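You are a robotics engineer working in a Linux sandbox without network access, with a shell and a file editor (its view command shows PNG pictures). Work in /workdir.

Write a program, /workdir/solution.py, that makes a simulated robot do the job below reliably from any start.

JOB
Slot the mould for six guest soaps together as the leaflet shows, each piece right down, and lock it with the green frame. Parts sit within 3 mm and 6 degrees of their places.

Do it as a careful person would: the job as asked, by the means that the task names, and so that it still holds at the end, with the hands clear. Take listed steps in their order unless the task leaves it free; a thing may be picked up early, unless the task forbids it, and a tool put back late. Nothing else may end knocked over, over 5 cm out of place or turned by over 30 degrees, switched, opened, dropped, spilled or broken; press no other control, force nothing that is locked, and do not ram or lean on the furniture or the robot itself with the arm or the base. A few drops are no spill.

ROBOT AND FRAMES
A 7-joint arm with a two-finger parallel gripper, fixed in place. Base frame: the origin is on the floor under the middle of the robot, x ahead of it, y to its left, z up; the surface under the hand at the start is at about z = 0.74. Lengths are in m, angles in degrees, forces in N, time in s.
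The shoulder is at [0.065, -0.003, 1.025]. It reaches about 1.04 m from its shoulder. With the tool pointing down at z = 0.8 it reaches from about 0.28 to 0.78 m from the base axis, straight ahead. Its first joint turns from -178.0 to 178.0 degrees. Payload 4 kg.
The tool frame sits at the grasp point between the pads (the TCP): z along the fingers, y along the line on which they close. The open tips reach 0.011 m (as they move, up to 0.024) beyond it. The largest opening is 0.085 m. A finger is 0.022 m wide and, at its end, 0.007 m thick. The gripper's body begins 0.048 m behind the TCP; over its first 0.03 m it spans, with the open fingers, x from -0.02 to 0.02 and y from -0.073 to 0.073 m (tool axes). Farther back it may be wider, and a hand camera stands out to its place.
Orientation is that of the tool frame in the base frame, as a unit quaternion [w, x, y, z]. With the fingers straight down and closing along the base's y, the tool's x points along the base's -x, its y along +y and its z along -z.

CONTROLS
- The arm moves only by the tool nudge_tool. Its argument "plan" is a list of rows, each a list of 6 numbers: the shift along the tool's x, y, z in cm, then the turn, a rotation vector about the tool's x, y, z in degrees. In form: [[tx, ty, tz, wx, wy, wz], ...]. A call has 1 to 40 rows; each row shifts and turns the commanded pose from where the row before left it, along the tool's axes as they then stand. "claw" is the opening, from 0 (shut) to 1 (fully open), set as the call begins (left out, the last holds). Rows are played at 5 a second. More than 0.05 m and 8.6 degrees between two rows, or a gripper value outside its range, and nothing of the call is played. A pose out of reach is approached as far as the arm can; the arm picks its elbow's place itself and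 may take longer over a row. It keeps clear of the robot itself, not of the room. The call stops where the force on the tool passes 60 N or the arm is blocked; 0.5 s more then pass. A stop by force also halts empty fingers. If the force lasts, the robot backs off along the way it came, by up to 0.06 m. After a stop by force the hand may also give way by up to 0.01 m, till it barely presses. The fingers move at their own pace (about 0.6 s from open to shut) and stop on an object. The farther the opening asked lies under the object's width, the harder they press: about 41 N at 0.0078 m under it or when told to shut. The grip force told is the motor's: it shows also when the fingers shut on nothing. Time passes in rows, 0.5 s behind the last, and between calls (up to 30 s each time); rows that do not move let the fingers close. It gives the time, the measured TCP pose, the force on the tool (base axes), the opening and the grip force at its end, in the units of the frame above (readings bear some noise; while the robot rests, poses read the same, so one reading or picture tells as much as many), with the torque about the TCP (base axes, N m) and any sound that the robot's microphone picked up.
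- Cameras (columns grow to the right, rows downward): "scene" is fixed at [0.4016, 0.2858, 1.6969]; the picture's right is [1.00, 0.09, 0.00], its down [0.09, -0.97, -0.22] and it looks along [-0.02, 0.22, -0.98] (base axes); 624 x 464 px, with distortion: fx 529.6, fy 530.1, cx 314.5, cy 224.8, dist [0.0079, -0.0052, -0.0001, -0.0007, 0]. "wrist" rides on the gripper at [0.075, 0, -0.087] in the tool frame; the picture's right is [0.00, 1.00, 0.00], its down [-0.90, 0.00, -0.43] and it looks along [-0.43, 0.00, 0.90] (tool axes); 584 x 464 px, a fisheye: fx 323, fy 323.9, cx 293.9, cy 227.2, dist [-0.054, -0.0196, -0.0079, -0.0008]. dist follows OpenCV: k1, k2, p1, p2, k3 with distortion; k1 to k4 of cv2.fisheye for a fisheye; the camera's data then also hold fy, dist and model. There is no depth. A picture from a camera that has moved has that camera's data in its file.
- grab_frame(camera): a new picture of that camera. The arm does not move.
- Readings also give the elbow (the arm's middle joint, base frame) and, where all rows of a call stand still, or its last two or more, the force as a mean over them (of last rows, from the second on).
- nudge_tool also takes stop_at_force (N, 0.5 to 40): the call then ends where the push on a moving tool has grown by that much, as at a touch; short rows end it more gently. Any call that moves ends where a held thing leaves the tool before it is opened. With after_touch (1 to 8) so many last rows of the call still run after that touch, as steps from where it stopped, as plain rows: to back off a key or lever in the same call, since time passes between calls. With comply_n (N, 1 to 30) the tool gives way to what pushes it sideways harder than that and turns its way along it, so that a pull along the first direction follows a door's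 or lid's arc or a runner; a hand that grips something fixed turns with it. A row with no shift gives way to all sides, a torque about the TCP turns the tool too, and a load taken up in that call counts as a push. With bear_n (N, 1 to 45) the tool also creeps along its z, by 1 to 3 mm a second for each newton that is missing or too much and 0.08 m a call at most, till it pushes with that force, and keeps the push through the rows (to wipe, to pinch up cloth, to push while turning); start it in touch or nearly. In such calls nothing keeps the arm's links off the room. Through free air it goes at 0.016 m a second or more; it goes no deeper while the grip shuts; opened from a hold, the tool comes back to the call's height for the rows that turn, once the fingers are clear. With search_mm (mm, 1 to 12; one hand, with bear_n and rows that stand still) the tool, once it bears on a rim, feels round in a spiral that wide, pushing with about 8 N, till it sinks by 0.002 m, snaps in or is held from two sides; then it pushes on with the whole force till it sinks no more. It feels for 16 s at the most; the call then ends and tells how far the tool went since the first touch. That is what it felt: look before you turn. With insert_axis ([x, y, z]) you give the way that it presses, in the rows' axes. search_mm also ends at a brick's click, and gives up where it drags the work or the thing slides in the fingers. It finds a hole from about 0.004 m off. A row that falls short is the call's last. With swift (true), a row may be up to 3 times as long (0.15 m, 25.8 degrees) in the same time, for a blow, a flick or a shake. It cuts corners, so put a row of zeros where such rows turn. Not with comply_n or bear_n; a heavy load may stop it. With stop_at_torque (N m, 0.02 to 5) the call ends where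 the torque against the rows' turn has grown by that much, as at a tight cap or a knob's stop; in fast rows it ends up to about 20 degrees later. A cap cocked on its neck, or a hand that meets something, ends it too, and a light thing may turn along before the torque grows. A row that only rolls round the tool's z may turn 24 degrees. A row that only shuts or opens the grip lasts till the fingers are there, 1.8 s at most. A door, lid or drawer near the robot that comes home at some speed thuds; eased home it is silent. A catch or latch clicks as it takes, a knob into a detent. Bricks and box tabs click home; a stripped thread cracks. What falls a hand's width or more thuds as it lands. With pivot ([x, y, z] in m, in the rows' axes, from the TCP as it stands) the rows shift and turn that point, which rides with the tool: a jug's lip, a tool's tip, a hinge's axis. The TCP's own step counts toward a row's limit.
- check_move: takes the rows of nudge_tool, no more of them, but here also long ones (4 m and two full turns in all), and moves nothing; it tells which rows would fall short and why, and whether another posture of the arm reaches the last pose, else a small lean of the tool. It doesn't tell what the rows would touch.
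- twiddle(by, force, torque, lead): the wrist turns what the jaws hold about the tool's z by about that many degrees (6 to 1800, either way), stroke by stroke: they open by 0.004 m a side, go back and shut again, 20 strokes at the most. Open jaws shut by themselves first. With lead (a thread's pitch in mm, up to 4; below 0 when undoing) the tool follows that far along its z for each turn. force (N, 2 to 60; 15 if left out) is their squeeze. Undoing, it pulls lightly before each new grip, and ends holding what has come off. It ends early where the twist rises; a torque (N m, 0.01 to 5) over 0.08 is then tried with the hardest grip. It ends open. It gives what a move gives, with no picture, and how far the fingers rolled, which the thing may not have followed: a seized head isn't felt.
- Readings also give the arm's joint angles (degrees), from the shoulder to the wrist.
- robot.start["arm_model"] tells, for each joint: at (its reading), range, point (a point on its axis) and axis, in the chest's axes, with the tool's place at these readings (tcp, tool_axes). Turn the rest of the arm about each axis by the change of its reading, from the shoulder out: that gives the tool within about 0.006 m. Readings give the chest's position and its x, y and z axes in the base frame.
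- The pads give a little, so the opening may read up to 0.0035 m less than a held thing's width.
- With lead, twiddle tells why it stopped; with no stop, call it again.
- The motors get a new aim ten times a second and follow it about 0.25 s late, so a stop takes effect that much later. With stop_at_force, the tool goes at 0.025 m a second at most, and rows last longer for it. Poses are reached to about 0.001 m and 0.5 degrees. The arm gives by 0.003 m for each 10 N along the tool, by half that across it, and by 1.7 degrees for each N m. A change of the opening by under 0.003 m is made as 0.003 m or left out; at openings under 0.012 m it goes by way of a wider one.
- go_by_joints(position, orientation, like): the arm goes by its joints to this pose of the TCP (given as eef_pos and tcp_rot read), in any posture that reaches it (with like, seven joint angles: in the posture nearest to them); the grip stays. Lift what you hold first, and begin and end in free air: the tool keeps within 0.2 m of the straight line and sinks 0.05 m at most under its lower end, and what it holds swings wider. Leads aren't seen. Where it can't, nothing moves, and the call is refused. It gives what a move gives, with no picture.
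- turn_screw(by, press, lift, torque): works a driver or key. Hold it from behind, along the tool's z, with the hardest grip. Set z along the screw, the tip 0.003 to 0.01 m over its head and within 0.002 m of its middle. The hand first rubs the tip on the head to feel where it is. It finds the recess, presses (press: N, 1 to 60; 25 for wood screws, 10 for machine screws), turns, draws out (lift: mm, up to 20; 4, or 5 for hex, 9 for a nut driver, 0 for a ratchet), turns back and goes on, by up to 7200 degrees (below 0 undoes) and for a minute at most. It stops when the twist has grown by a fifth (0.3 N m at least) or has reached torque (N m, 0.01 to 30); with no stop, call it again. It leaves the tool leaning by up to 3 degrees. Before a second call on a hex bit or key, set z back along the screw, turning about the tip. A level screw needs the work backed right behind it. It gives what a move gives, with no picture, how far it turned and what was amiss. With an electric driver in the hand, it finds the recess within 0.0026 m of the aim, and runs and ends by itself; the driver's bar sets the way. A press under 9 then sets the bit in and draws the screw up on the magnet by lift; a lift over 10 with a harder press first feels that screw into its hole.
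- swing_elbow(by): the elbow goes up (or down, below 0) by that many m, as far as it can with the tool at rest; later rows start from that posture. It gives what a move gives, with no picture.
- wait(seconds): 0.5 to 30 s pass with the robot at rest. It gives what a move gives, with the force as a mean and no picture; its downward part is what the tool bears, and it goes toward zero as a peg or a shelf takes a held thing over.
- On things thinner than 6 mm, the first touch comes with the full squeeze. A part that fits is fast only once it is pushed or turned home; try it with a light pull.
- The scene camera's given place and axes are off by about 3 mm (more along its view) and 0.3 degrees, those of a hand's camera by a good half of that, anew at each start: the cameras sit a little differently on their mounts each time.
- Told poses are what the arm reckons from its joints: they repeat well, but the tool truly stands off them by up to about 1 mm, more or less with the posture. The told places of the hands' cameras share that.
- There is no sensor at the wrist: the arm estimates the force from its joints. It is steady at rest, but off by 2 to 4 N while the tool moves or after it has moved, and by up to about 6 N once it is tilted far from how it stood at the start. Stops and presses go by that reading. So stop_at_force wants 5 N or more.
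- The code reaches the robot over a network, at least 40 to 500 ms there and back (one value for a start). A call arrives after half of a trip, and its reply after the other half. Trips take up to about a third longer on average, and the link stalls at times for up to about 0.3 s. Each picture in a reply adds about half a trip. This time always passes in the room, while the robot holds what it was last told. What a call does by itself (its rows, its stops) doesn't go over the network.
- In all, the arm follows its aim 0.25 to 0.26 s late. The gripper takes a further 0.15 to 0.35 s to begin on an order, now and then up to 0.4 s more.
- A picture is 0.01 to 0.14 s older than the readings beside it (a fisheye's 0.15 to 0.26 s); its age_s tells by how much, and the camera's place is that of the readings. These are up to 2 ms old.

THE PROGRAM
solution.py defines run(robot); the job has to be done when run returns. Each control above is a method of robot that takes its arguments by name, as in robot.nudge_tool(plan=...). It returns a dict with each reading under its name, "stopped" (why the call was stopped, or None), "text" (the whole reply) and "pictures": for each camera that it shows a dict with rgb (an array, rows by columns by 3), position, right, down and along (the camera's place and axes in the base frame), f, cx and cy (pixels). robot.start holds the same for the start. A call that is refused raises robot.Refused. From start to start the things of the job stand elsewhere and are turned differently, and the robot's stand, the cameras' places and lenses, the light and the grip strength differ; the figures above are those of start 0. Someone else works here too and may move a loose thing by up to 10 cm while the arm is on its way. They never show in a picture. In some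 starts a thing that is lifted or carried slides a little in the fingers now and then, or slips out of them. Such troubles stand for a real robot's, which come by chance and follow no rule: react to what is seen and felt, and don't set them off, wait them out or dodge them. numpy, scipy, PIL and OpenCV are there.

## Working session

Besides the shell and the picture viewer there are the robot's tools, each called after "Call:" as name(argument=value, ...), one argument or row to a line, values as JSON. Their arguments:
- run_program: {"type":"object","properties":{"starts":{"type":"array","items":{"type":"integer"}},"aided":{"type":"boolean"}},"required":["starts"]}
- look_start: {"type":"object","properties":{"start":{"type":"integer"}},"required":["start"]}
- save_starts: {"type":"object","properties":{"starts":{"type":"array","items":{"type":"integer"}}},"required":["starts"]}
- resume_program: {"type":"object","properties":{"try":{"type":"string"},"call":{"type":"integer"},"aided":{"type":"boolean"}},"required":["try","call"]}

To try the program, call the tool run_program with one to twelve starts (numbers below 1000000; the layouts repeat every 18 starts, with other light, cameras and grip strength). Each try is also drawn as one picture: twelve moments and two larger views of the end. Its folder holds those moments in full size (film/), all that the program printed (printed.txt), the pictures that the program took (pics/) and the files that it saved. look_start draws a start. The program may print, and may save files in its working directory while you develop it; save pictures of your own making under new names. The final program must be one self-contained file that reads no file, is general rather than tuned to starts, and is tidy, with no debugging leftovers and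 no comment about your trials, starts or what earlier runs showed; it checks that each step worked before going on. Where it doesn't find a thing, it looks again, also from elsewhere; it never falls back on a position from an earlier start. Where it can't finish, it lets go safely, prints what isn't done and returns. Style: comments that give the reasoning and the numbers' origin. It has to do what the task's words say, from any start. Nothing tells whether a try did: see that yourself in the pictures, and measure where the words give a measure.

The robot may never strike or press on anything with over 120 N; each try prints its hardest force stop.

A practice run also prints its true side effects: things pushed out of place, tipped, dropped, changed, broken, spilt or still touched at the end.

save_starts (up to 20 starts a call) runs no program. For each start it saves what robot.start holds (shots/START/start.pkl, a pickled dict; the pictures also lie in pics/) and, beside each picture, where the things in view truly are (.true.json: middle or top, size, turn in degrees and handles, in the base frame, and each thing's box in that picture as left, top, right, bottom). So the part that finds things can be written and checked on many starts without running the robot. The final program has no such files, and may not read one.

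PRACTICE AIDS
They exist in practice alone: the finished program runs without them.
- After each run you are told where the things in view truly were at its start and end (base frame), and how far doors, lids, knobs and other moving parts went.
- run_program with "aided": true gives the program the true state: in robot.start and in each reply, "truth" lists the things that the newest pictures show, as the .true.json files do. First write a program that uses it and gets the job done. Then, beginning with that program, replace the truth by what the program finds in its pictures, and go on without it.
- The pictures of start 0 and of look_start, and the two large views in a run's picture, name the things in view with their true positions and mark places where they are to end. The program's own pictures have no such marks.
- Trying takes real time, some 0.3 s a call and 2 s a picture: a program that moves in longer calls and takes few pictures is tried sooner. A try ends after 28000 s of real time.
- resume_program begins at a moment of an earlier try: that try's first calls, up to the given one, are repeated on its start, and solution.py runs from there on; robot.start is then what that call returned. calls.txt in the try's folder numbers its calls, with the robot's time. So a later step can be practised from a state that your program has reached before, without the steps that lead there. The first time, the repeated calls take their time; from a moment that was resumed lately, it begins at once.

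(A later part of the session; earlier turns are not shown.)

```bash
cd /workdir; sed -n 1,420p dev/p4_job.py
```

```text
# ---------------------------------------------------------------- the job

class Fit:
    """How a kind of piece is held and how it enters the mould; lengths are given in mm.

    grips: places for the TCP; thickness: what the pads close on; half: how far its ends are from its
    middle; rims: heights over its seat at which it can be caught; lead: how far it is shifted lengthwise
    to bring one end clear; guide and marks: the parts that receive it, and where.
    """

    def __init__(self, grips, thickness, half, rims, lead, guide=None, marks=(), turns=(0, 180), lean=0,
                 slides=spread(2, 0, 12, 0, 1, 0), leeway=spread(1, 0.7, 1.2, 0.05, 0.3, 0.3)):
        self.slides, self.leeway = slides, leeway
        self.grips, self.guide, self.turns, self.lean = grips, guide, turns, lean
        self.thickness, self.half, self.lead = thickness * MM, half * MM, lead * MM
        self.rims, self.marks = np.multiply(rims, MM), np.multiply(marks, MM)


FITS = {
    # The pads span the ledge; only one way round do the grooves face inwards.
    SIDE: Fit([pose(0, -0.0025, 0.053)], 12.8, 99.8, [8], 1.5, turns=(0,), slides=spread(3, 0, 12, 0, 3, 0)),
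    END: Fit([pose(z=0.045)], 7.6, 44.7, [47], 0.45, SIDE, [(44.7, 0, 47), (-44.7, 0, 47)]),
    SHORT: Fit([pose(z=0.045)], 3.9, 44.7, [47], 0.45, SIDE, [(44.7, 0, 47), (-44.7, 0, 47)]),
    LONG: Fit([pose(z=0.045)], 3.9, 84.2, [47, 23], 1.2, SHORT, [(29, 0, 35), (-29, 0, 35)], lean=15),
    # Held by a tab, so high that the inner finger stays above the mould's end. It fits round the mould,
    # so it is shifted the other way.
    FRAME: Fit([pose(s * 0.1059, 0, 0.037, yaw=90) for s in (1, -1)], 9.6, 101.1, [10], -1.2, SIDE,
               [(x, y, 10) for x in (100, -100) for y in (50, -50)],
               slides=spread(0, 3, 12, 3, 0, 0), leeway=spread(0.7, 2, 4, 2, 2, 0.5)),
}

# The leaflet's steps 2 to 6, with the seats in the base's axes.
STEPS = [(SIDE, [pose(yaw=a) @ pose(0, -0.0464, 0.008) for a in (0, 180)]),
         (END, [pose(x, 0, 0.016, yaw=90) for x in (0.089, -0.089)]),
         (SHORT, [pose(x, 0, 0.016, yaw=90) for x in (0.029, -0.029)]),
         (LONG, [pose(z=0.016)]),
         (FRAME, [pose(z=0.053)])]

OPEN = 0.026          # leaves 6 mm round the thickest grip and still fits into a cell of the mould
SPARE = 0.014         # of the arm's length is kept in hand, so that the elbow never locks straight
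CLEAR = 3.5 * MM      # over a rim: more than the error in a held piece's height
DIP = 5 * MM          # under a rim: enough to tell a caught end from a free one although arm and pads give
# Shifts along and across (mm) at which a caught piece is tried again; the steps are smaller than the play.
DITHER = [(0, 0), (0.3, 0.4), (0.5, -0.7), (0.5, 1.1), (1.0, 0), (-0.7, 0), (0.8, -1.4)]
ON_TABLE = spread(5, 5, 0.4, 0.1, 0.1, 3)
IN_RACK = spread(3, 3, 0.5, 0.5, 0.1, 1)
IN_MOULD = spread(0.5, 0.5, 0.15, 0.7, 0.1, 0.4)
PLAY = spread(1.2, 1.5, 0, 0, 0, 1.5)
TIPPED = pose(z=0.0005, roll=7)       # a side pushed past its balance rests so on its groove's outer rim


class Unfinished(Exception):
    pass


class Dropped(Exception):
    pass


class Moved(Exception):
    pass


def level(T, z):
    return pose(T[0, 3], T[1, 3], z, yaw=heading(T))


def stance(half, offset, heights):
    """A piece's pose over its seat from its lengthwise shift, its ends' shifts across and their heights."""
    shift, *across = offset
    return pose(shift, np.mean(across), np.mean(heights), yaw=(across[0] - across[1]) / (2 * half) / DEG,
                pitch=(heights[1] - heights[0]) / (2 * half) / DEG)


class Job:
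    def __init__(self, robot):
        self.arm, self.scene = Arm(robot), Scene()
        origin = pose(z=TABLE_Z)
        self.base, self.frame = Body(BASE, origin), Body(FRAME, origin)
        long_rack, short_rack = Body(LONG_RACK, origin), Body(SHORT_RACK, origin)
        self.racks = [long_rack, short_rack]
        self.pieces = [Body(shape, pose(0, y, 0.006), long_rack)
                       for shape, y in ((SIDE, 0), (SIDE, -0.044), (LONG, 0.044))]
        self.pieces += [Body(shape, pose(x, y, 0.006), short_rack)
                        for shape, y in ((END, -0.023), (SHORT, 0.023)) for x in (0.061, -0.061)]
        self.pieces.append(self.frame)
        self.scene.bodies = [self.base] + self.racks + self.pieces
        self.seats = {}
        self.held = self.anchor = self.origin = None

    # ------------------------------------------------------------ looking

    def family(self, body):
        return [b for b in self.scene.bodies if body in b.chain()]

    def beliefs(self, body):
        """How far a thing on the table, and each piece seated in it, may stand from where it was last seen."""
        free = {body: (ON_TABLE, level(body.local, TABLE_Z))}
        for piece, seat in self.seats.items():
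            if piece.parent is body:
                expected = seat @ twist(np.clip(gap(seat, piece.local), -PLAY, PLAY))
                free[piece] = (IN_MOULD, expected @ TIPPED if self.tipped(piece) else expected)
        return free

    def sides(self):
        return [piece for piece in self.seats if piece.shape is SIDE]

    def tipped(self, piece):
        """Whether this is a side whose top is farther out than its groove's play explains."""
        top = apply(inv(self.seats[piece]) @ piece.local, piece.shape.high * [0, 0, 1])
        return piece.shape is SIDE and top[1] < -4 * MM

    def follow_side(self, view, side):
        """A side that no longer matches the picture has probably been tipped, or has fallen back."""
        share, before = self.scene.match(view, [side]), side.local
        if share < 0.6:
            side.local = self.seats[side] @ pose(roll=3.5)
            self.scene.search(view, side, spread(1.2, 0.8, 0, 5, 0, 0))
            self.scene.fit([view], {side: IN_MOULD}, radii=(2.5, 1.5))
            if self.scene.match(view, [side]) < max(share + 0.2, 0.6):
                side.local = before
            else:  #DBG
                say("   side refit %.2f" % share, mmdeg(gap(before, side.local)))  #DBG

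    def settle(self, view, body, reach=6, turn=2.5, least=0.5):
        """Fit a thing that lies within reach (mm) and turn of its last place; tells whether it is there."""
        before = {b: b.local for b in self.family(body)}
        self.scene.search(view, body, spread(reach, reach, 0, 0, 0, turn))
        self.scene.fit([view], {body: self.beliefs(body)[body]}, radii=(4, 3))
        for side in self.sides() if body is self.base else ():
            self.follow_side(view, side)
        self.scene.fit([view], self.beliefs(body), radii=(2.5, 2, 1.5, 1.5))
        share = self.scene.match(view, [b for b in before if b not in self.racks])
        say("   settle", body.shape.name, "match %.2f" % share, "moved", mmdeg(gap(before[body], body.local)))  #DBG
        snap(self, view, "settle")  #DBG
        if share < least:
            for b, local in before.items():
                b.local = local
        return share >= least

    def overhead(self, T, height=0.16, turn=0):
        """A tool pose from which the hand camera looks down on this place, from its far side."""
        way = T[:2, 3] - self.arm.shoulder[:2]
        facing = np.degrees(np.arctan2(way[1], way[0])) + turn
        return self.arm.within_reach(pose(*T[:2, 3], TABLE_Z + height, yaw=facing) @ FLIP)

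    def views(self):
        """Pictures of the whole work place: from where the arm is, then with the arm out to either side."""
        fixed = self.arm.look("scene")
        yield fixed
        eye, along = fixed.told[:3, 3], fixed.told[:3, 2]
        x, y, _ = eye + along * (TABLE_Z - eye[2]) / along[2] - self.arm.shoulder
        for swing in (-30, 30, 0):
            self.arm.travel(pose(*self.arm.shoulder[:2], TABLE_Z + 0.28, yaw=np.arctan2(y, x) / DEG + swing)
                            @ pose(x=0.45, pitch=-25) @ FLIP)
            yield self.arm.look("scene")
            yield self.arm.look()

    def find(self, body):
        """Find a thing anywhere on the table by its colours, and make sure of it by its edges from close by."""
        for view in self.views():
            for score, place in self.scene.sweep(view, body, count=2):
                say("   sweep", body.shape.name, "%.2f" % score, place[:2, 3], "%.0f" % heading(place))  #DBG
                if score > 0.2 and np.linalg.norm(place[:2, 3] - self.arm.shoulder[:2]) < 0.85:
                    body.local = place
                    self.arm.travel(self.overhead(place))
                    if self.settle(self.arm.look(), body, reach=14, turn=5):
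                        return
        raise Unfinished(f"the {body.shape.name} was not found")

    def calibrate(self):
        """Fit the hand camera's seat: only with the right one does the base stay put as the hand turns."""
        for _ in range(3):
            views = []
            for turn in (-90, 0, 90):
                self.arm.travel(self.overhead(self.base.local, 0.14, turn))
                views.append(self.arm.look())
            if self.settle(views[1], self.base):
                self.scene.fit(views, self.beliefs(self.base), radii=(7, 5, 4, 3, 2, 1.5, 1.5),
                               mount=spread(2, 2, 2, 0.2, 0.2, 0.2), slack=spread(*[0.15] * 3, *[0.02] * 3))
                say("mount", mmdeg(self.scene.mount), [round(self.scene.match(v, [self.base]), 2) for v in views])  #DBG
                if min(self.scene.match(view, [self.base]) for view in views) > 0.6:
                    return
            self.scene.mount = np.zeros(6)
            self.find(self.base)
        raise Unfinished("the hand camera's pictures of the base do not agree")

    def take_stock(self, rack):
        """Find a rack, then each piece in it by itself, and which way round it stands."""
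        self.find(rack)
        view = self.arm.look()
        for piece in self.family(rack)[1:]:
            place, tries = piece.world(), []
            piece.parent = None
            for turn in (0, 180) if piece.shape is SIDE else (0,):
                piece.local = place @ pose(yaw=turn)
                self.scene.search(view, piece, spread(6, 2, 0, 0, 0, 0.7))
                self.scene.fit([view], {piece: IN_RACK})
                tries.append((self.scene.match(view, [piece]), piece.local))
            piece.local = max(tries, key=lambda t: t[0])[1]
            say("   stock", piece.shape.name, [round(t[0], 2) for t in tries], mmdeg(gap(place, piece.local)), vs_truth(self, piece, view))  #DBG
        snap(self, view, "stock")  #DBG

    # ------------------------------------------------------------ planning

    def strain(self, T):
        """0 for a tool pose that is easily reached; grows by 1 for each mm or degree too far."""
        return max(0, SPARE - self.arm.spare(T)) / MM + max(0, abs(self.arm.swivel(T)) - 150)

    def holds(self, shape):
        """Tool poses on a piece, with their lean: leaning about the closing line lends the arm reach."""
        return [(grip @ pose(yaw=turn, pitch=lean) @ FLIP, lean) for grip in FITS[shape].grips
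                for turn in (0, 180) for lean in (0, 5, -5, 10, -10, 15, -15)]

    def plan(self, piece, seats):
        """The hold on a piece and the seat for it that strain the arm least and turn the hand least."""
        fit, options = FITS[piece.shape], []
        for hold, lean in self.holds(piece.shape):
            start = raised(piece.world() @ hold, 0.04)
            for seat in seats:
                for turn in fit.turns:
                    end = raised(self.base.local @ seat @ pose(yaw=turn) @ hold, fit.rims[0] + 0.015)
                    swivels = self.arm.swivel(start), self.arm.swivel(end)
                    cost = (5 * (self.strain(start) + self.strain(end)) + abs(lean - fit.lean)
                            + 0.01 * (abs(swivels[0] - swivels[1]) + abs(swivels[0])))
                    options.append((cost, hold, seat @ pose(yaw=turn)))
        return min(options, key=lambda o: o[0])

    def free_seats(self, shape):
        taken = [seat[:3, 3] for piece, seat in self.seats.items() if piece.shape is shape]
        return [seat for kind, seats in STEPS if kind is shape for seat in seats
                if all(np.linalg.norm(seat[:3, 3] - t) > 0.01 for t in taken)]

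    def out_of_reach(self, place):
        """The worst strain that the empty seats would ask for with the base at this place."""
        return max([0] + [min(self.strain(raised(place @ seat @ hold, FITS[shape].rims[0] + 0.015))
                              for hold, lean in self.holds(shape) if lean == 0)
                          for shape, _ in STEPS for seat in self.free_seats(shape)])

    def room(self, body, shift, others):
        """The least gap in plan between a thing and the others as it is shifted over the table."""
        points = np.vstack([apply(pose(*shift * share) @ body.world(), body.shape.points[::4]) for share in (0.5, 1)])
        gaps = [np.inf]
        for other in others:
            there = apply(inv(other.world()), points)[:, :2]
            gaps.append(np.maximum(other.shape.low[:2] - there, there - other.shape.high[:2]).max(1).min())
        return min(gaps)

    def shifts(self):
        """Shifts over the table towards the robot, shortest first."""
        way = self.arm.shoulder[:2] - self.base.local[:2, 3]
        inward = np.arctan2(way[1], way[0])
        return [length * np.array([np.cos(inward + a * DEG), np.sin(inward + a * DEG)])
                for length in np.arange(0.005, 0.2, 0.005) for a in (0, 12, -12, 25, -25, 40, -40, 55, -55)]

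    def bring_near(self):
        """Draw the mould in by its first side till every seat is within reach, the frame out of its way."""
        if self.out_of_reach(self.base.local) < 2:
            return
        fixed = [b for b in self.scene.bodies if b.chain()[-1] not in (self.base, self.frame)]
        shift = next((s for s in self.shifts() if self.room(self.base, s, fixed) > 4 * MM
                      and self.out_of_reach(pose(*s) @ self.base.local) == 0), None)
        if shift is None:
            raise Unfinished("the mould is out of reach and hemmed in")
        say("bring near", shift * 1e3, "room to frame %.3f" % self.room(self.base, shift, [self.frame]))  #DBG
        if self.room(self.base, shift, [self.frame]) < 4 * MM:
            drawn = Body(BASE, pose(*shift) @ self.base.local)
            aside = next((s for s in self.shifts() if self.room(self.frame, s, fixed) > 3 * MM
                          and self.room(Body(FRAME, pose(*s) @ self.frame.local), 0 * s, [drawn]) > 10 * MM), shift)
            self.slide(self.frame, aside)
        self.slide(min(self.sides(), key=lambda p: np.linalg.norm(p.world()[:3, 3] - self.arm.shoulder)), shift)

    def easiest_hold(self, piece):
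        def cost(hold, lean):
            above = raised(piece.world() @ hold, 0.04)
            return 5 * self.strain(above) + abs(lean) + 0.01 * abs(self.arm.swivel(above))
        return min(self.holds(piece.shape), key=lambda h: cost(*h))[0]

    def stand_up(self, side):
        """Set a tipped side upright by shutting the fingers on it where it should stand."""
        say("STAND UP")  #DBG
        self.arm.travel(raised(self.base.local @ self.seats[side] @ self.easiest_hold(side), 0.04), claw=0.5)
        if not self.settle(self.arm.look(), self.base):
            return self.find(self.base)
        if self.tipped(side):
            if self.arm.move(self.base.local @ self.seats[side] @ self.easiest_hold(side), step=0.005, stop_at_force=10):
                self.arm.grip(0)
                side.local = self.seats[side]
            self.let_go()
            self.settle(self.arm.look(), self.base)

    def slide(self, handle, shift):
        """Grip a piece where it stands and draw it, with what it is seated in, over the table."""
        thing = handle.chain()[-1]
        if self.close_on(handle, self.easiest_hold(handle)):
            start = self.arm.tool
            self.arm.move(pose(*shift) @ self.arm.aim, step=0.005, stop_at_force=20)
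            thing.local = pose(*(self.arm.tool - start)[:2, 3]) @ thing.local
            self.let_go()
            if not self.settle(self.arm.look(), thing, turn=5):
                self.find(thing)

    # ------------------------------------------------------------ handling

    def spot(self, view, piece):
        """Fit a piece that is about to be gripped; tells whether it stands where it was last seen."""
        if piece.parent is self.base:
            return self.settle(view, self.base)
        if piece is self.frame:
            return self.settle(view, piece)
        before = piece.local
        self.scene.search(view, piece, spread(5, 3, 0, 0, 0, 1))
        self.scene.fit([view], {piece: (IN_RACK, level(piece.local, before[2, 3]))})
        share = self.scene.match(view, [piece])
        say("   spot", piece.shape.name, "match %.2f" % share, mmdeg(gap(before, piece.local)), vs_truth(self, piece, view))  #DBG
        snap(self, view, "spot")  #DBG
        return share > 0.4

    def close_on(self, piece, hold):
        """Look at a piece from just above, go down and shut the fingers; tells whether they hold it."""
        self.arm.travel(raised(piece.world() @ hold, 0.04), claw=OPEN / 0.085)
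        if not self.spot(self.arm.look(), piece):
            if piece.chain()[-1] not in (self.base, self.frame):
                raise Unfinished(f"a {piece.shape.name} has left its rack")
            self.find(piece.chain()[-1])
            return False
        grasp = piece.world() @ hold
        self.arm.move(raised(grasp, 0.03))
        self.arm.trim()
        if self.arm.move(grasp, step=0.005, stop_at_force=10):
            self.arm.grip(0)
            say("   width %.4f" % self.arm.opening, self.arm.reading["grip_force"], self.arm.reading["wrist_force"])  #DBG
            if self.gripping(piece):
                return True
        self.let_go()
        return False

    def gripping(self, piece):
        return -3.5 * MM < self.arm.opening - FITS[piece.shape].thickness < 2 * MM

    def let_go(self):
        self.arm.grip(OPEN)
        self.arm.move(raised(self.arm.aim, 0.045), step=0.015)

    def pick(self, piece, hold):
        if not self.close_on(piece, hold):
            return False
        # The pads square the piece up between them; within their plane it stays as it stood.
        self.seats.pop(piece, None)
        self.held, self.origin = piece, piece.world()
        squared = gap(inv(hold), inv(self.arm.tool) @ piece.world()) * (FITS[piece.shape].slides > 0)
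        self.anchor = inv(hold) @ twist(squared)
        piece.parent, piece.local = HAND, self.anchor
        self.arm.move(raised(self.arm.aim, 0.025), step=0.008)
        return True

    def watch_held(self, view):
        """Fit the held piece. The pads fix it across the closing line; within their plane it may slide."""
        piece = self.held
        if not self.gripping(piece):
            raise Dropped
        limits, leeway = FITS[piece.shape].slides, FITS[piece.shape].leeway
        tries = []
        # Near its last place first; then wherever the 24 mm long pads could still hold it.
        for sunk, scales in ((0, [limits * [1, 1, 0.25, 1, 1, 1]]), (0.01, [limits, limits * 0.4])):
            piece.local = self.anchor @ pose(z=-sunk)
            for scale in scales:
                self.scene.search(view, piece, scale)
            self.scene.fit([view], {piece: (leeway + limits * 0.1, self.anchor) if not sunk else leeway}, radii=(3, 2, 1.5, 1.5))
            tries.append((self.scene.match(view, [piece]), piece.local))
        near, far = tries
        piece.local = far[1] if far[0] > near[0] + 0.1 else near[1]
        slid = gap(self.anchor, piece.local) * (limits > 0)
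        say("   held", ["%.2f" % t[0] for t in tries], mmdeg(gap(self.anchor, piece.local)), "w %.4f" % self.arm.opening, vs_truth(self, piece, view), "SLID" * int(np.linalg.norm(slid[:3]) > 2.5 * MM))  #DBG
        if (np.abs(slid) > spread(1.5, 1.5, 1.5, 1, 1, 1)).any():
            self.anchor = self.anchor @ twist(slid)

    def drift(self, piece, seat):
        """How far the parts that receive the piece stand off their places: x and y at its two ends."""
        fit = FITS[piece.shape]
        if fit.guide is None:
            return np.zeros((2, 2))
        guides = [p for p in self.seats if p.shape is fit.guide]
        drifts = []
        for mark in apply(seat, fit.marks):
            guide = min(guides, key=lambda p: np.linalg.norm(self.seats[p][:2, 3] - mark[:2]))
            drifts.append(apply(inv(seat) @ guide.local @ inv(self.seats[guide]), mark)[:2])
        drifts = np.reshape(drifts - fit.marks[:, :2], (2, -1, 2)).mean(1)
        drifts[:, 1] += (drifts[:, 1] - drifts[:, 1].mean()) * (fit.half / fit.marks[0, 0] - 1)
        return drifts

    def insert(self, piece, seat):
        """Lower the held piece into its seat; tells whether it got there.

        Nothing is chamfered and the play is under a millimetre, about the arm's own step. So the piece
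        goes in one end first, that end shifted clear of its wall; then it is shifted back to bring the
        other end clear, and levelled. Each of these steps is a light touch that a picture checks. If the
        piece was caught on a rim, it is lifted out and tried again a little to one side.
        """
        fit = FITS[piece.shape]
        # The end that the camera sees best goes first.
        lead_end = pose(yaw=0 if (inv(self.anchor) @ CAMERA)[0, 3] > 0 else 180)
        seat = seat @ lead_end
        tips = np.array([[fit.half, 0, 0], [-fit.half, 0, 0]])

        def tool_at(heights, offset=(0, 0, 0), by=slice(None)):
            drift = self.drift(piece, seat)
            offset = np.r_[drift[by, 0].mean(), drift[:, 1]] + offset
            return self.base.local @ seat @ stance(fit.half, offset, heights) @ lead_end @ inv(piece.local)

        def ends_seen(least=0.2):
            view = self.arm.look()
            self.watch_held(view)
            if not self.settle(view, self.base, reach=4, turn=1.5, least=least):
                raise Moved
            ends = apply(inv(self.base.local @ seat) @ piece.world(view.tool) @ lead_end, tips) - tips
            ends[:, :2] -= self.drift(piece, seat)
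            say("      seen x", ends[:, 0] * 1e3, "y", ends[:, 1] * 1e3, "z", ends[:, 2] * 1e3, "F", self.arm.reading["wrist_force"], "drift", self.drift(piece, seat).T.ravel() * 1e3)  #DBG
```

```bash
cd /workdir; sed -n 420,560p dev/p4_job.py; cat dev/dbg.py; cat dev/r.py; cat dev/s.sh; cat dev/v.py
```

```text
            say("      seen x", ends[:, 0] * 1e3, "y", ends[:, 1] * 1e3, "z", ends[:, 2] * 1e3, "F", self.arm.reading["wrist_force"], "drift", self.drift(piece, seat).T.ravel() * 1e3)  #DBG
            return ends

        rim = fit.rims[0]
        low, high = rim - DIP, rim + CLEAR
        # Each stage: the lengthwise shift, the ends that come down on a rim, their heights before and after.
        stages = [(-fit.lead, [0], (high, high + DIP + CLEAR), (low, high)), (fit.lead, [1], (low, high), (low, low))]
        stages += [(0, [0, 1], (r + CLEAR,) * 2, (r - DIP,) * 2) for r in fit.rims[1:]]
        self.arm.travel(tool_at((rim + 0.025,) * 2), pivot=piece.local)
        ends_seen(least=0.5)
        fails, sense = [0] * len(stages), [1] * len(stages)
        n, aside = 0, np.zeros(2)
        while n < len(stages):
            if fails[n] == len(DITHER) or any(map(self.tipped, self.sides())):
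                return False
            shift, entering, before, after = stages[n]
            along, across = np.multiply(DITHER[fails[n]], MM)
            # The second end is tried round the line on which the first went in.
            aside = aside * (n == 1) + across * sense[n] * np.array([n != 1, 1])
            offset = np.r_[shift + along * (np.sign(shift) or 1), aside]
            self.arm.move(tool_at(before, offset, entering), step=0.004, stop_at_force=12)
            if n == 0:
                self.arm.trim()
                ends_seen()
            self.arm.move(tool_at(after, offset, entering), step=0.002, stop_at_force=8)
            say("PECK", piece.shape.name, n, fails, offset * 1e3)  #DBG
            ends = ends_seen()
            entered, sunk = (ends[:, 2] < np.add(after, 0.45 * DIP)).all(), after[0]
            if entered and n == 1 and piece.shape in (END, SHORT):
                # An end that missed its 3 mm deep groove is not caught: it pushes that side out and would
                # wedge further down. Centred, it then stands the whole 2.15 mm short of its place.
                sunk = rim - 0.012
                self.arm.move(tool_at((sunk, sunk)), step=0.003, stop_at_force=8)
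                entered = (ends_seen()[:, 0] * [-1, 1]).max() < 1.6 * MM
            if entered:
                n += 1
                continue
            say("   FAILED")  #DBG
            if fails[n] == 0:
                sense[n] = -np.sign(ends[entering, 1].mean())
            fails[n] += 1
            n -= n == 1
            self.arm.move(raised(self.arm.aim, stages[n][2][0] - sunk), step=0.004)
        self.arm.move(tool_at((min(after[0], 4 * MM),) * 2), step=0.004, stop_at_force=12)
        self.arm.move(tool_at((-1.5 * MM,) * 2), step=0.002, stop_at_force=12)
        say("HOME", piece.shape.name)  #DBG
        return (ends_seen()[:, 2] < 1.8 * MM).all()

    def is_home(self, piece):
        """Look at a piece from above and from aside, and tell whether it stands right down in its seat."""
        views = [self.arm.look()]
        here = self.arm.aim
        inward = np.sign((inv(here) @ self.base.local)[1, 3] or 1)
        self.arm.travel(raised(here, TABLE_Z + 0.15 - here[2, 3]) @ pose(y=0.06 * inward))
        views.append(self.arm.look())
        if not self.settle(views[1], self.base, least=0.4):
            self.find(self.base)
            return False
        free = self.beliefs(self.base)
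        free[piece] = (spread(2, 2, 3, 2, 2, 1), self.seats[piece])
        self.scene.fit(views, free, radii=(6, 4, 3, 2, 1.5, 1.5), slack=spread(*[0.15] * 3, *[0.02] * 3))
        off = apply(inv(self.seats[piece]) @ piece.local, piece.shape.points) - piece.shape.points
        say("CHECK", piece.shape.name, "match", ["%.2f" % self.scene.match(v, [piece]) for v in views], mmdeg(gap(self.seats[piece], piece.local)), "rise %.1f" % (off[:, 2].max() * 1e3), "lean", np.array([mmdeg(gap(self.seats[p], p.local))[3] for p in self.sides()]), vs_truth(self, piece, views[1]))  #DBG
        snap(self, views[0], "check")  #DBG
        snap(self, views[1], "check")  #DBG
        return True

    def put_back(self):
        """Set the held piece down where it was taken from."""
        say("PUT BACK")  #DBG
        piece = self.held
        self.arm.travel(raised(self.origin @ inv(piece.local), 0.04), pivot=piece.local)
        self.watch_held(self.arm.look())
        self.arm.move(raised(self.origin @ inv(piece.local), 0.016), step=0.008, stop_at_force=8)
        self.arm.trim()
        self.arm.move(raised(self.origin @ inv(piece.local), -MM), step=0.003, stop_at_force=8)
        piece.parent, piece.local, self.held = None, piece.world(self.arm.tool), None
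        self.let_go()

    def place(self, piece, seat):
        for _ in range(3):
            try:
                if self.insert(piece, seat):
                    return True
            except Moved:
                say("MOVED")  #DBG
                self.find(self.base)
            if any(map(self.tipped, self.sides())):
                break
        return False

    def fit_next(self, shape):
        loose = [p for p in self.pieces if p.shape is shape and p not in self.seats]
        for _ in range(4):
            for side in filter(self.tipped, self.sides()):
                self.stand_up(side)
            if self.seats:
                self.bring_near()
            (cost, hold, seat), piece = min(((self.plan(p, self.free_seats(shape)), p) for p in loose),
                                            key=lambda o: o[0][0])
            say("==", shape.name, "cost %.1f" % cost, "clock", self.arm.reading["clock"])  #DBG
            if not self.pick(piece, hold):
                continue
            if not self.place(piece, seat):
                self.put_back()
                continue
            piece.local, piece.parent = inv(self.base.local) @ piece.world(self.arm.tool), self.base
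            self.seats[piece], self.held = seat, None
            self.let_go()
            if self.is_home(piece):
                return
        raise Unfinished(f"a {shape.name} did not go in")

    def do(self):
        self.arm.straighten()
        self.arm.grip(OPEN)
        self.find(self.base)
        self.calibrate()
        self.find(self.frame)
        for rack in self.racks:
            self.take_stock(rack)
        for shape, seats in STEPS:
            for _ in seats:
                self.fit_next(shape)
        self.arm.move(self.arm.within_reach(raised(self.arm.aim, 0.05)))


def run(robot):
    job = Job(robot)
    try:
        job.do()
    except Unfinished as reason:
        print("Not done:", reason)
    except Dropped:
        print("DROPPED", job.arm.reading["text"])
        job.arm.look("scene"); job.arm.look()
import json,pickle,glob,os
np.set_printoptions(suppress=True,precision=2,linewidth=160)
def mmdeg(v): return np.r_[v[:3]*1e3,np.degrees(v[3:])]
def load_view(path,opening=0.085):
    d=json.load(open(path[:-4]+'.json')); d={k:(np.array(v) if isinstance(v,list) else v) for k,v in d.items()}
    d['rgb']=cv2.imread(path)[:,:,::-1]; return View(d,camera_pose(d),opening)
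def overlay(sc,view,k=2):
    vis=cv2.resize((view.rgb[:,:,::-1]*255).astype('u1'),None,fx=k,fy=k,interpolation=cv2.INTER_CUBIC)
    for o in sc.outlines(view,sc.camera(view),sc.bodies):
        off,c=view.nearest_edges(o,2)
        for a,f,cc,w in zip(o.pixels,off,c,o.weight):
            col=(255,80,0) if w<0.15 else (0,255,255) if cc<.5 else (0,255,0) if abs(f)<0.7 else (0,0,255)
            cv2.circle(vis,tuple(np.round(((a+0.5)*k-0.5)*8).astype(int)),8,col,-1,cv2.LINE_AA,3)
    return vis
def say(*a): print(*a)
SNAP=[0]
def snap(job,view,tag):
    SNAP[0]+=1
    d=dict(lens={k:v for k,v in view.lens.items()},opening=view.opening,told=view.told,mount=job.scene.mount,tag=tag,truth=getattr(view,'truth',None),
           bodies=[(b.shape.name,b.local,None if b.parent is None else 'hand' if b.parent is HAND else job.scene.bodies.index(b.parent)) for b in job.scene.bodies])
    d['lens']['rgb']=cv2.imencode('.png',np.asarray(view.lens['rgb']))[1].tobytes()
    pickle.dump(d,open('snap%03d.pkl'%SNAP[0],'wb')); print('      [snap %d]'%SNAP[0],end=' ')
def unsnap(path):
    d=pickle.load(open(path,'rb')); d['lens']['rgb']=cv2.imdecode(np.frombuffer(d['lens']['rgb'],'u1'),1)
    sc=Scene(); sc.mount=d['mount']; sh={s.name:s for s in (BASE,SIDE,END,SHORT,LONG,FRAME,LONG_RACK,SHORT_RACK)}
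    sc.bodies=[Body(sh[n],l) for n,l,p in d['bodies']]
    for b,(n,l,p) in zip(sc.bodies,d['bodies']): b.parent=None if p is None else HAND if p=='hand' else sc.bodies[p]
    v=View(d['lens'],d['told'] if 'told' in d else camera_pose(d['lens']),d['opening'])
    if 'seat' in d: v.tool=v.told@inv(d['seat'])
    return sc,v
LANDED=False
NAMES={'base':'mould base','side':'mould side','end':'mould end','frame':'clamping frame'}
def vs_truth(job,piece,view):
    t=getattr(view,'truth',None)
    if not t: return ''
    W=piece.world(view.tool); c=apply(W,(piece.shape.low+piece.shape.high)/2)
    ts=[x for x in t if x['name']==NAMES.get(piece.shape.name,piece.shape.name)]
    if not ts: return 'T:none'
    x=min(ts,key=lambda x:np.linalg.norm(np.array(x['centre'])-c))
    return 'T:%s tilt %s'%(np.round(W[:3,:3].T@(np.array(x['centre'])-c)*1e3,1),x.get('tilt'))
# one-line-per-piece digest of runs: python3 dev/r.py 17
import sys,glob,re
for d in sorted(glob.glob('/workdir/runs/%03d_*'%int(sys.argv[1])),key=lambda s:int(s.split('start')[-1])):
    if len(sys.argv)>2 and d.split('start')[-1] not in sys.argv[2:]: continue
    out=[];cur=''
    for l in open(d+'/printed.txt'):
        m=re.search(r'== (\w+).*cost ([\d.]+)',l)
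        if m: out.append(cur); cur=m.group(1)[:2]+(('(c%.0f)'%float(m.group(2))) if float(m.group(2))>3 else '')+':'
        m=re.search(r'PECK [a-z ]+(\d)',l)
        if m: cur+=m.group(1)
        for k,t in (('FAILED','x'),('HOME','H'),('SLID','s'),('MOVED','<MOVED>'),('PUT BACK','<BACK>'),('STAND UP','<UP>'),('bring near','<NEAR>'),('DROPPED','<DROP>'),('side refit','r'),('out of reach','!'),('Traceback','<CRASH>'),('LOST','<LOST>')):
            if k in l: cur+=t
        if 'sweep' in l and len(out)>0: cur+='w'
        m=re.search(r'rise ([-\d.]+)',l)
        if m: cur+='(%s)'%m.group(1)
        if 'Not done' in l: cur+=' '+l[l.index('Not done'):].strip()
    print(d.split('/')[-1],' '.join(out+[cur]))
#!/bin/bash
# compact log: dev/s.sh RUNDIR
grep -v "settle" /workdir/runs/$1/printed.txt | sed -e 's/  */ /g' -e 's/\[ /[/g' | cut -c1-190
import sys
for f in ('p1_model','p2_vision','dbg'): exec(open(f'/workdir/dev/{f}.py').read())
run=glob.glob('/workdir/runs/'+(sys.argv[1] if '_' in sys.argv[1] else '%03d_*'%int(sys.argv[1])))[0]
k=float(sys.argv[2]); ims=[]
crop=[int(c) for c in os.environ.get('CROP','0,584,0,464').split(',')]
for n in sys.argv[3:]:
    raw=n.endswith('r'); n=int(n.rstrip('r'))
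    sc,v=unsnap((glob.glob(f'{run}/snap{n:03d}.pkl')+glob.glob(f'{run}/*/snap{n:03d}.pkl'))[0])
    if raw: sc.bodies=[]
    im=overlay(sc,v,k)[int(crop[2]*k):int(crop[3]*k),int(crop[0]*k):int(crop[1]*k)]
    ims.append(cv2.putText(im.copy(),str(n),(5,25),0,.8,(255,255,255),2))
c=int(os.environ.get('COLS',len(ims)))
while len(ims)%c: ims.append(ims[0]*0)
cv2.imwrite('/workdir/pics/a.png',np.vstack([np.hstack(ims[i:i+c]) for i in range(0,len(ims),c)]))
```

```bash
cd /workdir; dev/s.sh 017_start5 | cut -c1-210 | tail -n +60 | head -130
```

```text
PECK end 1 [0, 0] [0.45 0. 0. ]
 held ['0.74', '0.71'] [1.35 0.07 -0.83 -0.01 -0.01 0.01] w 0.0080 T:[-1.2 -0.3 0.9] tilt 0 
 [snap 30] seen x [-2.49 -1.67] y [0.04 0.17] z [40.41 40.44] F [-0.6, 1.3, -0.2] drift [0.23 -0.58 -0.75 0.6 ]
 held ['0.59', '0.62'] [0.14 0.08 0.12 -0. 0.02 0.05] w 0.0080 T:[-0.3 -0.4 -0.3] tilt 0 
 [snap 31] seen x [0.4 0.99] y [0.26 0.13] z [35.85 35.89] F [-0.5, 0.7, 1.0] drift [0.58 0. -0.87 0.61]
HOME end
 held ['0.92', '0.94'] [0.35 0.06 -0.65 -0. 0.09 0.04] w 0.0080 T:[-0.5 -0.6 0.1] tilt 0 
 [snap 32] seen x [-0.66 -0.03] y [0.27 0.51] z [-0.71 -0.74] F [1.6, -1.7, 5.0] drift [0.48 -0.13 -0.58 0.6 ]
 [snap 33] CHECK end match ['0.93', '0.97'] [0.97 -0.11 0.08 0.13 -0.66 -0.71] rise 0.6 lean [-0.7 0.75] T:[-0.9 -0.6 -0.7] tilt 0
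 [snap 34] [snap 35] == end cost 0.7 clock 219.4
 spot end match 0.93 [-0.15 -0.27 0.13 -0.4 -0.04 -0.28] T:[0.3 0.3 -0.4] tilt 0
 [snap 36] width 0.0080 24.5 [-0.2, 0.0, 0.8]
 held ['0.83', '0.81'] [0.55 0.04 -0.12 -0. 0.24 -0.03] w 0.0080 T:[-0.6 0.2 0.5] tilt 0 
 [snap 37] seen x [-0.79 -0.63] y [0.22 -0.15] z [71.96 71.7 ] F [-0.1, 1.2, 0.4] drift [0.34 0.18 -0.25 0.87]
 held ['0.85', '0.85'] [0.68 0.06 -0.42 -0. 0.12 -0.02] w 0.0080 T:[0. 0.2 0.3] tilt 6 
 [snap 38] seen x [-0.66 0.23] y [-0.3 0.05] z [50.14 58.6 ] F [-0.7, -0.1, 0.4] drift [0.69 0.22 -0.27 0.79]
PECK end 0 [0, 0] [-0.45 0. 0. ]
 held ['0.64', '0.59'] [0.07 0.03 0.25 0. 0. -0.02] w 0.0080 T:[-0.2 0. -0.3] tilt 6 
 [snap 39] seen x [0.11 0.92] y [-0.56 -0.2 ] z [42.5 51.08] F [-0.7, 0.5, 0.5] drift [0.61 0.22 -0.13 0.91]
PECK end 1 [0, 0] [0.45 0. 0. ]
 held ['0.75', '0.76'] [0.8 0.06 -0.44 -0.01 0.16 -0.03] w 0.0080 T:[-0.8 -0.1 0.6] tilt 0 
 side refit 0.58 [0.18 -0.21 -0.05 -0.17 0.01 0.04]
 [snap 40] seen x [-0.27 0.17] y [-0.63 -0.49] z [41.68 41.43] F [-0.1, 0.6, -0.2] drift [0.55 0.12 -0.29 0.63]
 held ['0.77', '0.78'] [0.68 0.07 -0.32 -0. 0.14 0.01] w 0.0080 T:[-0.3 0. 0.8] tilt 0 
 [snap 41] seen x [-0.12 0.79] y [-0.61 -0.42] z [35.66 35.47] F [-0.1, 0.4, 0.7] drift [0.98 0.07 -0.38 0.52]
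HOME end
 held ['0.87', '0.90'] [0.32 0.05 -0.17 -0. 0.06 -0.01] w 0.0080 T:[-0.2 -0. 0.8] tilt 0 
 [snap 42] seen x [-1.72 0.85] y [-0.55 -0.34] z [-0.47 -0.58] F [-0.2, -1.1, 0.8] drift [2.3 -0.27 -0.26 0.41]
 side refit 0.49 [-0.15 -0.55 -0.11 -1.22 -0.02 -0.11]
 side refit 0.44 [0.02 0.88 0.08 -0.14 0.01 0.02]
 [snap 43] CHECK end match ['1.00', '0.68'] [-1.13 0.22 0.16 0.09 0.82 -1.01] rise 0.8 lean [-0.73 0.46] T:[0.8 -0.3 -0.5] tilt 0
 [snap 44] [snap 45] == short divider cost 0.6 clock 271.2
 spot short divider match 0.98 [0.12 -0.61 0.05 -0.5 -0.02 -0.18] T:[-0.2 0.3 -0.4] tilt 0
 [snap 46] width 0.0040 21.3 [-0.3, -0.4, 1.4]
 held ['0.95', '0.95'] [0.13 0.1 0.25 0.01 0.03 0.05] w 0.0040 T:[-0.5 -0. -0.4] tilt 0 
 [snap 47] seen x [-0.53 -0.43] y [0.42 0.2 ] z [71.91 71.78] F [0.7, -0.4, 0.5] drift [-0.16 -0.25 -0.34 0.59]
 held ['0.90', '0.89'] [0.14 0.08 0.38 0. -0.13 0.03] w 0.0040 T:[0.1 0.5 -0.3] tilt 6 
 [snap 48] seen x [-0.99 -0.22] y [0.24 -0.36] z [50.61 59.83] F [-0.8, -0.6, 0.6] drift [0.32 0.03 -0.56 0.59]
PECK short divider 0 [0, 0] [-0.45 0. 0. ]
 held ['0.92', '0.92'] [0.4 0.08 -0.01 0. -0. 0.04] w 0.0040 T:[-0.2 -0.5 0.3] tilt 5 
 [snap 49] seen x [-0.42 0.16] y [-0.28 -0.04] z [41.21 49.47] F [-0.2, -0.1, 1.1] drift [0.3 0.11 -0.45 0.64]
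PECK short divider 1 [0, 0] [0.45 0. 0. ]
 held ['0.82', '0.82'] [0.24 0.06 0.05 -0. -0.04 0.02] w 0.0040 T:[0.4 -0.5 -0.3] tilt 0 
 [snap 50] seen x [0.3 0.47] y [-0. 0.04] z [41.92 41.72] F [-0.2, 0.3, 0.2] drift [0.11 -0.06 -0.56 0.64]
 held ['0.88', '0.91'] [0.23 0.04 0.05 0. -0.06 -0.04] w 0.0040 T:[0.1 -0.7 0. ] tilt 0 
 [snap 51] seen x [0.02 0.39] y [-0.3 -0.29] z [34.69 34.49] F [-1.6, 0.6, 0.8] drift [0.38 0.02 -0.48 0.71]
HOME short divider
 held ['0.87', '0.88'] [0.24 0.03 0.04 -0. -0.04 -0.09] w 0.0040 T:[0.1 0.1 -0.4] tilt 0 
 [snap 52] seen x [0.27 1.01] y [-0.05 0.24] z [0.07 -0. ] F [-1.0, -1.0, 6.2] drift [0.65 -0.08 -0.54 0.62]
 [snap 53] CHECK short divider match ['0.99', '0.97'] [-0.83 -0.26 0.18 0.04 0.06 -0.81] rise 0.2 lean [-0.56 0.55] T:[-0. 0. -0.7] tilt 0
 [snap 54] [snap 55] == short divider cost 0.8 clock 324.0
 spot short divider match 1.00 [0.55 -0.66 0.03 -0.63 -0.02 -0.41] T:[-0.6 0. -0.4] tilt 0
 [snap 56] width 0.0040 21.8 [-1.0, -0.5, 0.4]
 held ['0.98', '0.84'] [0.02 0.09 -0.22 -0. 0.31 0.04] w 0.0040 T:[-0.6 -0.6 0.6] tilt 0 
 [snap 57] seen x [0.19 0.66] y [-0.12 -0.3 ] z [71.85 71.59] F [0.3, 0.0, -0.1] drift [0.21 -0.25 -0.4 0.74]
 held ['0.84', '0.84'] [-0.33 0.06 0.49 0. 0.39 0.04] w 0.0040 T:[-0.5 0. 0.1] tilt 5 
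 [snap 58] seen x [0.73 1.61] y [-1.12 -0.25] z [51.72 59.57] F [-0.6, 0.4, 1.2] drift [0.66 0.14 -0.31 0.26]
PECK short divider 0 [0, 0] [-0.45 0. 0. ]
 held ['0.89', '0.90'] [0.8 0.06 -0.46 -0. -0.29 0.02] w 0.0040 T:[-0.4 -0.5 1. ] tilt 6 
 [snap 59] seen x [-1.87 -1.14] y [-0.36 -0.1 ] z [40.86 50.53] F [0.3, 0.0, 0.5] drift [0.65 0.44 -0.35 0.06]
PECK short divider 1 [0, 0] [0.45 0. 0. ]
 held ['1.00', '1.00'] [1.18 0.08 -0.99 0. -0.42 0.06] w 0.0040 T:[-1.7 0.1 1.4] tilt 0 
 [snap 60] seen x [-0.87 -0.04] y [-0.84 -0.41] z [41.27 41.82] F [-0.3, 0.9, -0.9] drift [0.58 -0.25 -0.31 0.1 ]
 held ['0.78', '0.73'] [0.45 0.08 -0.38 -0. 0.02 0.09] w 0.0040 T:[-1.2 -0.4 0.8] tilt 1 
 [snap 61] seen x [-0.49 0.98] y [-0.43 -0.05] z [36.93 36.23] F [0.0, -0.4, -0.7] drift [1.55 0.08 -0.37 -0.08]
HOME short divider
 held ['0.84', '0.78'] [-0.55 0.06 0.68 -0. -0.02 0.05] w 0.0040 T:[-0.2 -0.3 -0.5] tilt 0 
 side refit 0.08 [-0.03 0.59 -0.01 8.35 0.05 0.05]
 [snap 62] seen x [-6.16 2.71] y [-0.21 -0.32] z [2.98 3.14] F [-0.8, -2.4, 4.8] drift [8.08 -0.79 -0.45 0.18]
PUT BACK
 held ['0.84', '0.82'] [-0.26 0.06 0.33 -0. -0.17 0.1 ] w 0.0040 T:[0.3 0.1 -0.1] tilt 0 
STAND UP
 side refit 0.11 [-0.4 1.65 0.18 7.16 0.09 0.31]
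 [snap 64] STAND UP
 [snap 66] == short divider cost 0.7 clock 412.4
 spot short divider match 1.00 [-0.62 -0.38 0.06 0.16 0.25 -0.12] T:[-0.3 0.3 0.1] tilt 0
 [snap 67] width 0.0040 21.0 [1.5, 0.0, -0.1]
 held ['0.84', '0.79'] [0.5 0.09 -0.24 -0. 0.16 0.09] w 0.0040 T:[-0.1 -0.6 -0.7] tilt 0 
 [snap 68] seen x [-1.39 -0.82] y [0.07 -0.12] z [71.04 70.82] F [-0.4, 0.0, 0.8] drift [0.09 -0.48 -0.45 0.15]
 held ['0.95', '0.95'] [0.27 0.08 0.23 -0. -0.19 0.07] w 0.0040 T:[0.4 0.1 -0.9] tilt 5 
 [snap 69] seen x [-0.13 0.79] y [0.4 0.66] z [51.19 59.64] F [0.0, -0.6, -0.3] drift [0.59 0.08 -0.23 -0.03]
PECK short divider 0 [0, 0] [-0.45 0. 0. ]
 held ['0.90', '0.85'] [-0.29 0.08 0.64 -0. 0.06 0.09] w 0.0040 T:[0.9 -0.3 -1.1] tilt 5 
 [snap 70] seen x [0.36 1.46] y [-0.14 0.06] z [42.53 50.62] F [-0.1, -1.2, -0.3] drift [0.62 -0.11 -0.22 0.09]
PECK short divider 1 [0, 0] [0.45 0. 0. ]
 held ['0.83', '0.87'] [0.67 0.08 -0.31 0. -0.07 0.06] w 0.0040 T:[-0.2 -0.1 0.3] tilt 0 
 [snap 71] seen x [-1.08 -0.7 ] y [-0.35 -0.17] z [41.07 41.13] F [-0.7, -0.2, -0.7] drift [0.12 -0.26 -0.37 -0.09]
 held ['0.88', '0.82'] [0.39 0.07 -0.11 -0. 0.12 0.07] w 0.0040 T:[-0.1 -0.3 0.3] tilt 0 
 [snap 72] seen x [0.57 1.14] y [-0.52 -0.05] z [35.41 35.16] F [-0.6, -0.5, -0.1] drift [0.48 -0.09 -0.3 -0.32]
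HOME short divider
 held ['0.84', '0.79'] [0.42 0.05 -0.24 -0. 0.15 -0.01] w 0.0040 T:[0.4 -0.7 -0.6] tilt 0 
 [snap 73] seen x [0.02 0.88] y [-0.29 0.45] z [0.41 0.15] F [0.7, -1.0, 5.1] drift [0.53 -0.33 -0.29 -0.31]
 [snap 74] CHECK short divider match ['1.00', '0.99'] [-0.34 -0.04 -0.25 -0.54 0.15 -0.24] rise -0.1 lean [-0.8 0.68] T:[-0.5 -0.2 -0.3] tilt 0
 [snap 75] [snap 76] == long divider cost 1.0 clock 465.6
 spot long divider match 1.00 [0.29 0.04 0.02 0.2 -0.07 -0.07] T:[-0.4 -0.5 0.4] tilt 0
 [snap 77] width 0.0040 20.7 [-0.3, -0.7, 1.2]
 held ['0.93', '0.94'] [-0.29 0.03 0.13 0. 0.03 -0.02] w 0.0040 T:[0.2 -0.1 -0.3] tilt 0 
 [snap 78] seen x [0.77 0.28] y [-0.64 -0.95] z [72.44 71.32] F [-0.7, -1.4, 0.6] drift [-0.48 0.01 -0.19 -0.91]
 held ['0.91', '0.90'] [-0.24 0.03 0.01 -0. -0.02 -0.04] w 0.0040 T:[0. -0.2 -0.3] tilt 3 
 [snap 79] seen x [-0.47 -0.62] y [0.43 -0.41] z [49.4 58.68] F [-1.1, -0.6, -0.3] drift [-0.43 -0.01 -0.37 -0.83]
PECK long divider 0 [0, 0, 0] [-1.2 0. 0. ]
 held ['0.93', '0.93'] [-0.19 0.03 -0.04 -0. -0.09 -0.04] w 0.0040 T:[0.1 -0.2 -0. ] tilt 3 
 [snap 80] seen x [-1.65 -1.84] y [0.27 -0.49] z [41.08 50.5 ] F [0.4, -0.6, 0.0] drift [-0.41 0.05 -0.42 -0.89]
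PECK long divider 1 [0, 0, 0] [1.2 0. 0. ]
 held ['0.92', '0.92'] [-0.21 0.04 0.03 -0. -0.04 -0.04] w 0.0040 T:[-0.1 -0.4 0. ] tilt 0 
 [snap 81] seen x [1.01 1.06] y [0.18 -0.56] z [41.79 41.42] F [-0.5, -0.7, -1.0] drift [-0.37 -0.42 -0.29 -0.76]
PECK long divider 2 [0, 0, 0] [0. 0. 0.]
 held ['0.93', '0.93'] [-0.21 0.03 -0.01 -0. -0.03 -0.06] w 0.0040 T:[0.5 0. -0.5] tilt 0 
 [snap 82] seen x [0.02 0.12] y [0.35 -0.63] z [18.02 17.49] F [-0.5, -1.8, 0.5] drift [-0.1 -0.19 -0.49 -0.64]
HOME long divider
 held ['0.93', '0.89'] [-0.24 0.04 0.22 -0. -0.05 -0.13] w 0.0040 T:[0.4 -0.1 -0.7] tilt 0 
 [snap 83] seen x [-0.23 0.2 ] y [-0.2 -0.92] z [0.22 0.25] F [-0.9, -1.3, 3.1] drift [0.17 -0.27 -0.37 -0.54]
 [snap 84] CHECK long divider match ['0.86', '0.98'] [-0.16 1.86 0.3 0.67 -0.05 0.02] rise 0.4 lean [0.5 -0.24] T:[0.6 -0.4 -0.7] tilt 0
 [snap 85] [snap 86] == frame cost 0.3 clock 522.0
 [snap 87] width 0.0100 24.5 [-1.4, 0.8, -0.5]
 held ['0.75', '0.75'] [-0.12 0.25 0.4 -0.16 0.08 0.17] w 0.0096 T:[0. -0.2 0.3] tilt 0 
 [snap 88] seen x [0.33 0.34] y [0.72 -0.66] z [36.04 35.82] F [0.3, -1.9, 0.0] drift [-0.29 -0.29 0.52 0.05]
 held ['0.88', '0.88'] [-0.12 0.06 0.38 -0.18 0.12 0.1 ] w 0.0096 T:[0.3 -0.4 -0.6] tilt 2 
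 [snap 89] seen x [1.11 1.3 ] y [0.8 1.28] z [13.46 22.05] F [0.5, -1.4, 0.1] drift [-0.4 -0.4 0.69 0.15]
PECK frame 0 [0, 0] [1.2 0. 0. ]
 held ['0.82', '0.82'] [-0.12 0.01 0.36 -0.24 0.13 0.08] w 0.0096 T:[0.4 0.1 -0.5] tilt 2 
 [snap 90] seen x [0.79 0.97] y [-0.01 0.67] z [4.25 12.89] F [0.2, -0.6, 0.4] drift [-0.37 -0.37 0.81 0.03]
PECK frame 1 [0, 0] [-1.2 0. 0. ]
 held ['0.74', '0.74'] [-0.17 0.03 0.15 -0.1 0.29 0.06] w 0.0096 T:[0.5 -0.8 -0.4] tilt 0 
 [snap 91] seen x [-0.76 -0.76] y [0.43 0.68] z [5.05 3.81] F [0.7, -0.7, 0.4] drift [-0.4 -0.4 0.78 0.41]
HOME frame
 held ['0.87', '0.87'] [-0.12 -0.03 0.11 -0.31 0.2 0. ] w 0.0096 T:[0.6 -0.2 -0.1] tilt 0 
 [snap 92] seen x [0.07 0.07] y [0.39 0.81] z [-0.05 0.6 ] F [-0.8, -0.7, 2.8] drift [-0.42 -0.42 0.99 0.54]
 [snap 93] CHECK frame match ['0.81', '0.72'] [0.05 -0.6 -0.1 -0.07 -0.01 -0.17] rise -0.0 lean [-0.09 0.21] T:[0. 0.4 0.4] tilt 0
 [snap 94] [snap 95] 
```

```bash
cd /workdir; CROP=234,354,130,400 COLS=5 python3 dev/v.py 017_start5 3.2 58r 59r 60r 61r 62r
```

```text
(no output)
```

View /workdir/pics/a.png

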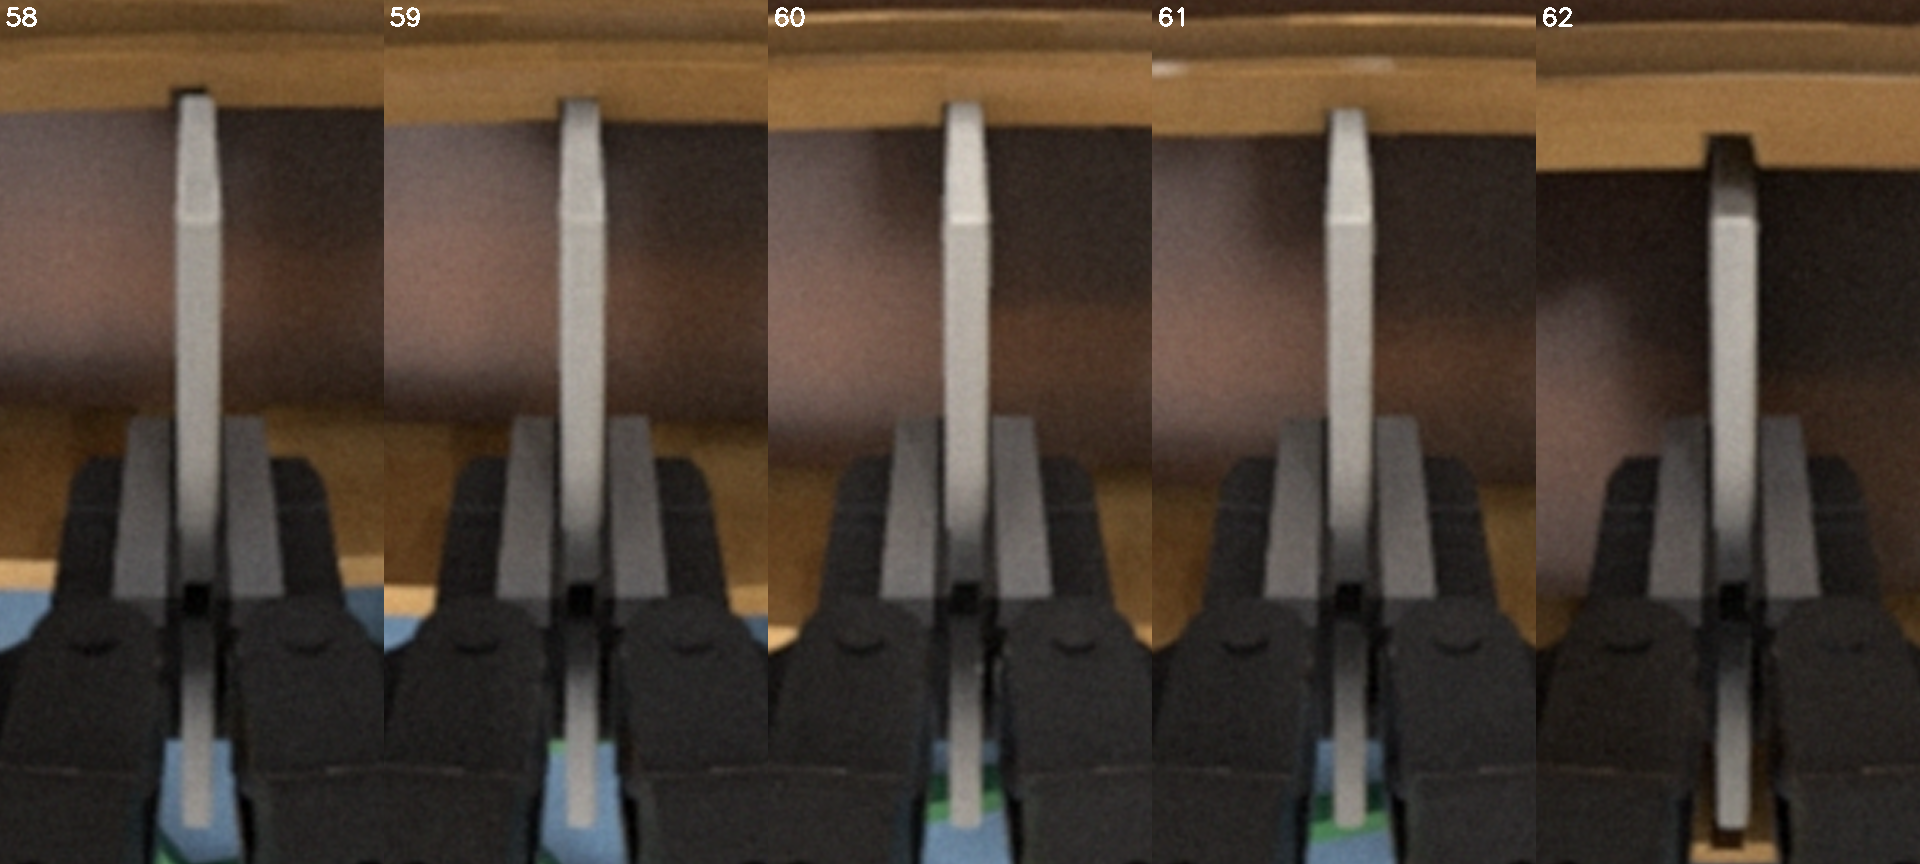

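```bash
cd /workdir; COLS=2 python3 dev/v.py 017_start5 1.7 57 59
```

```text
(no output)
```

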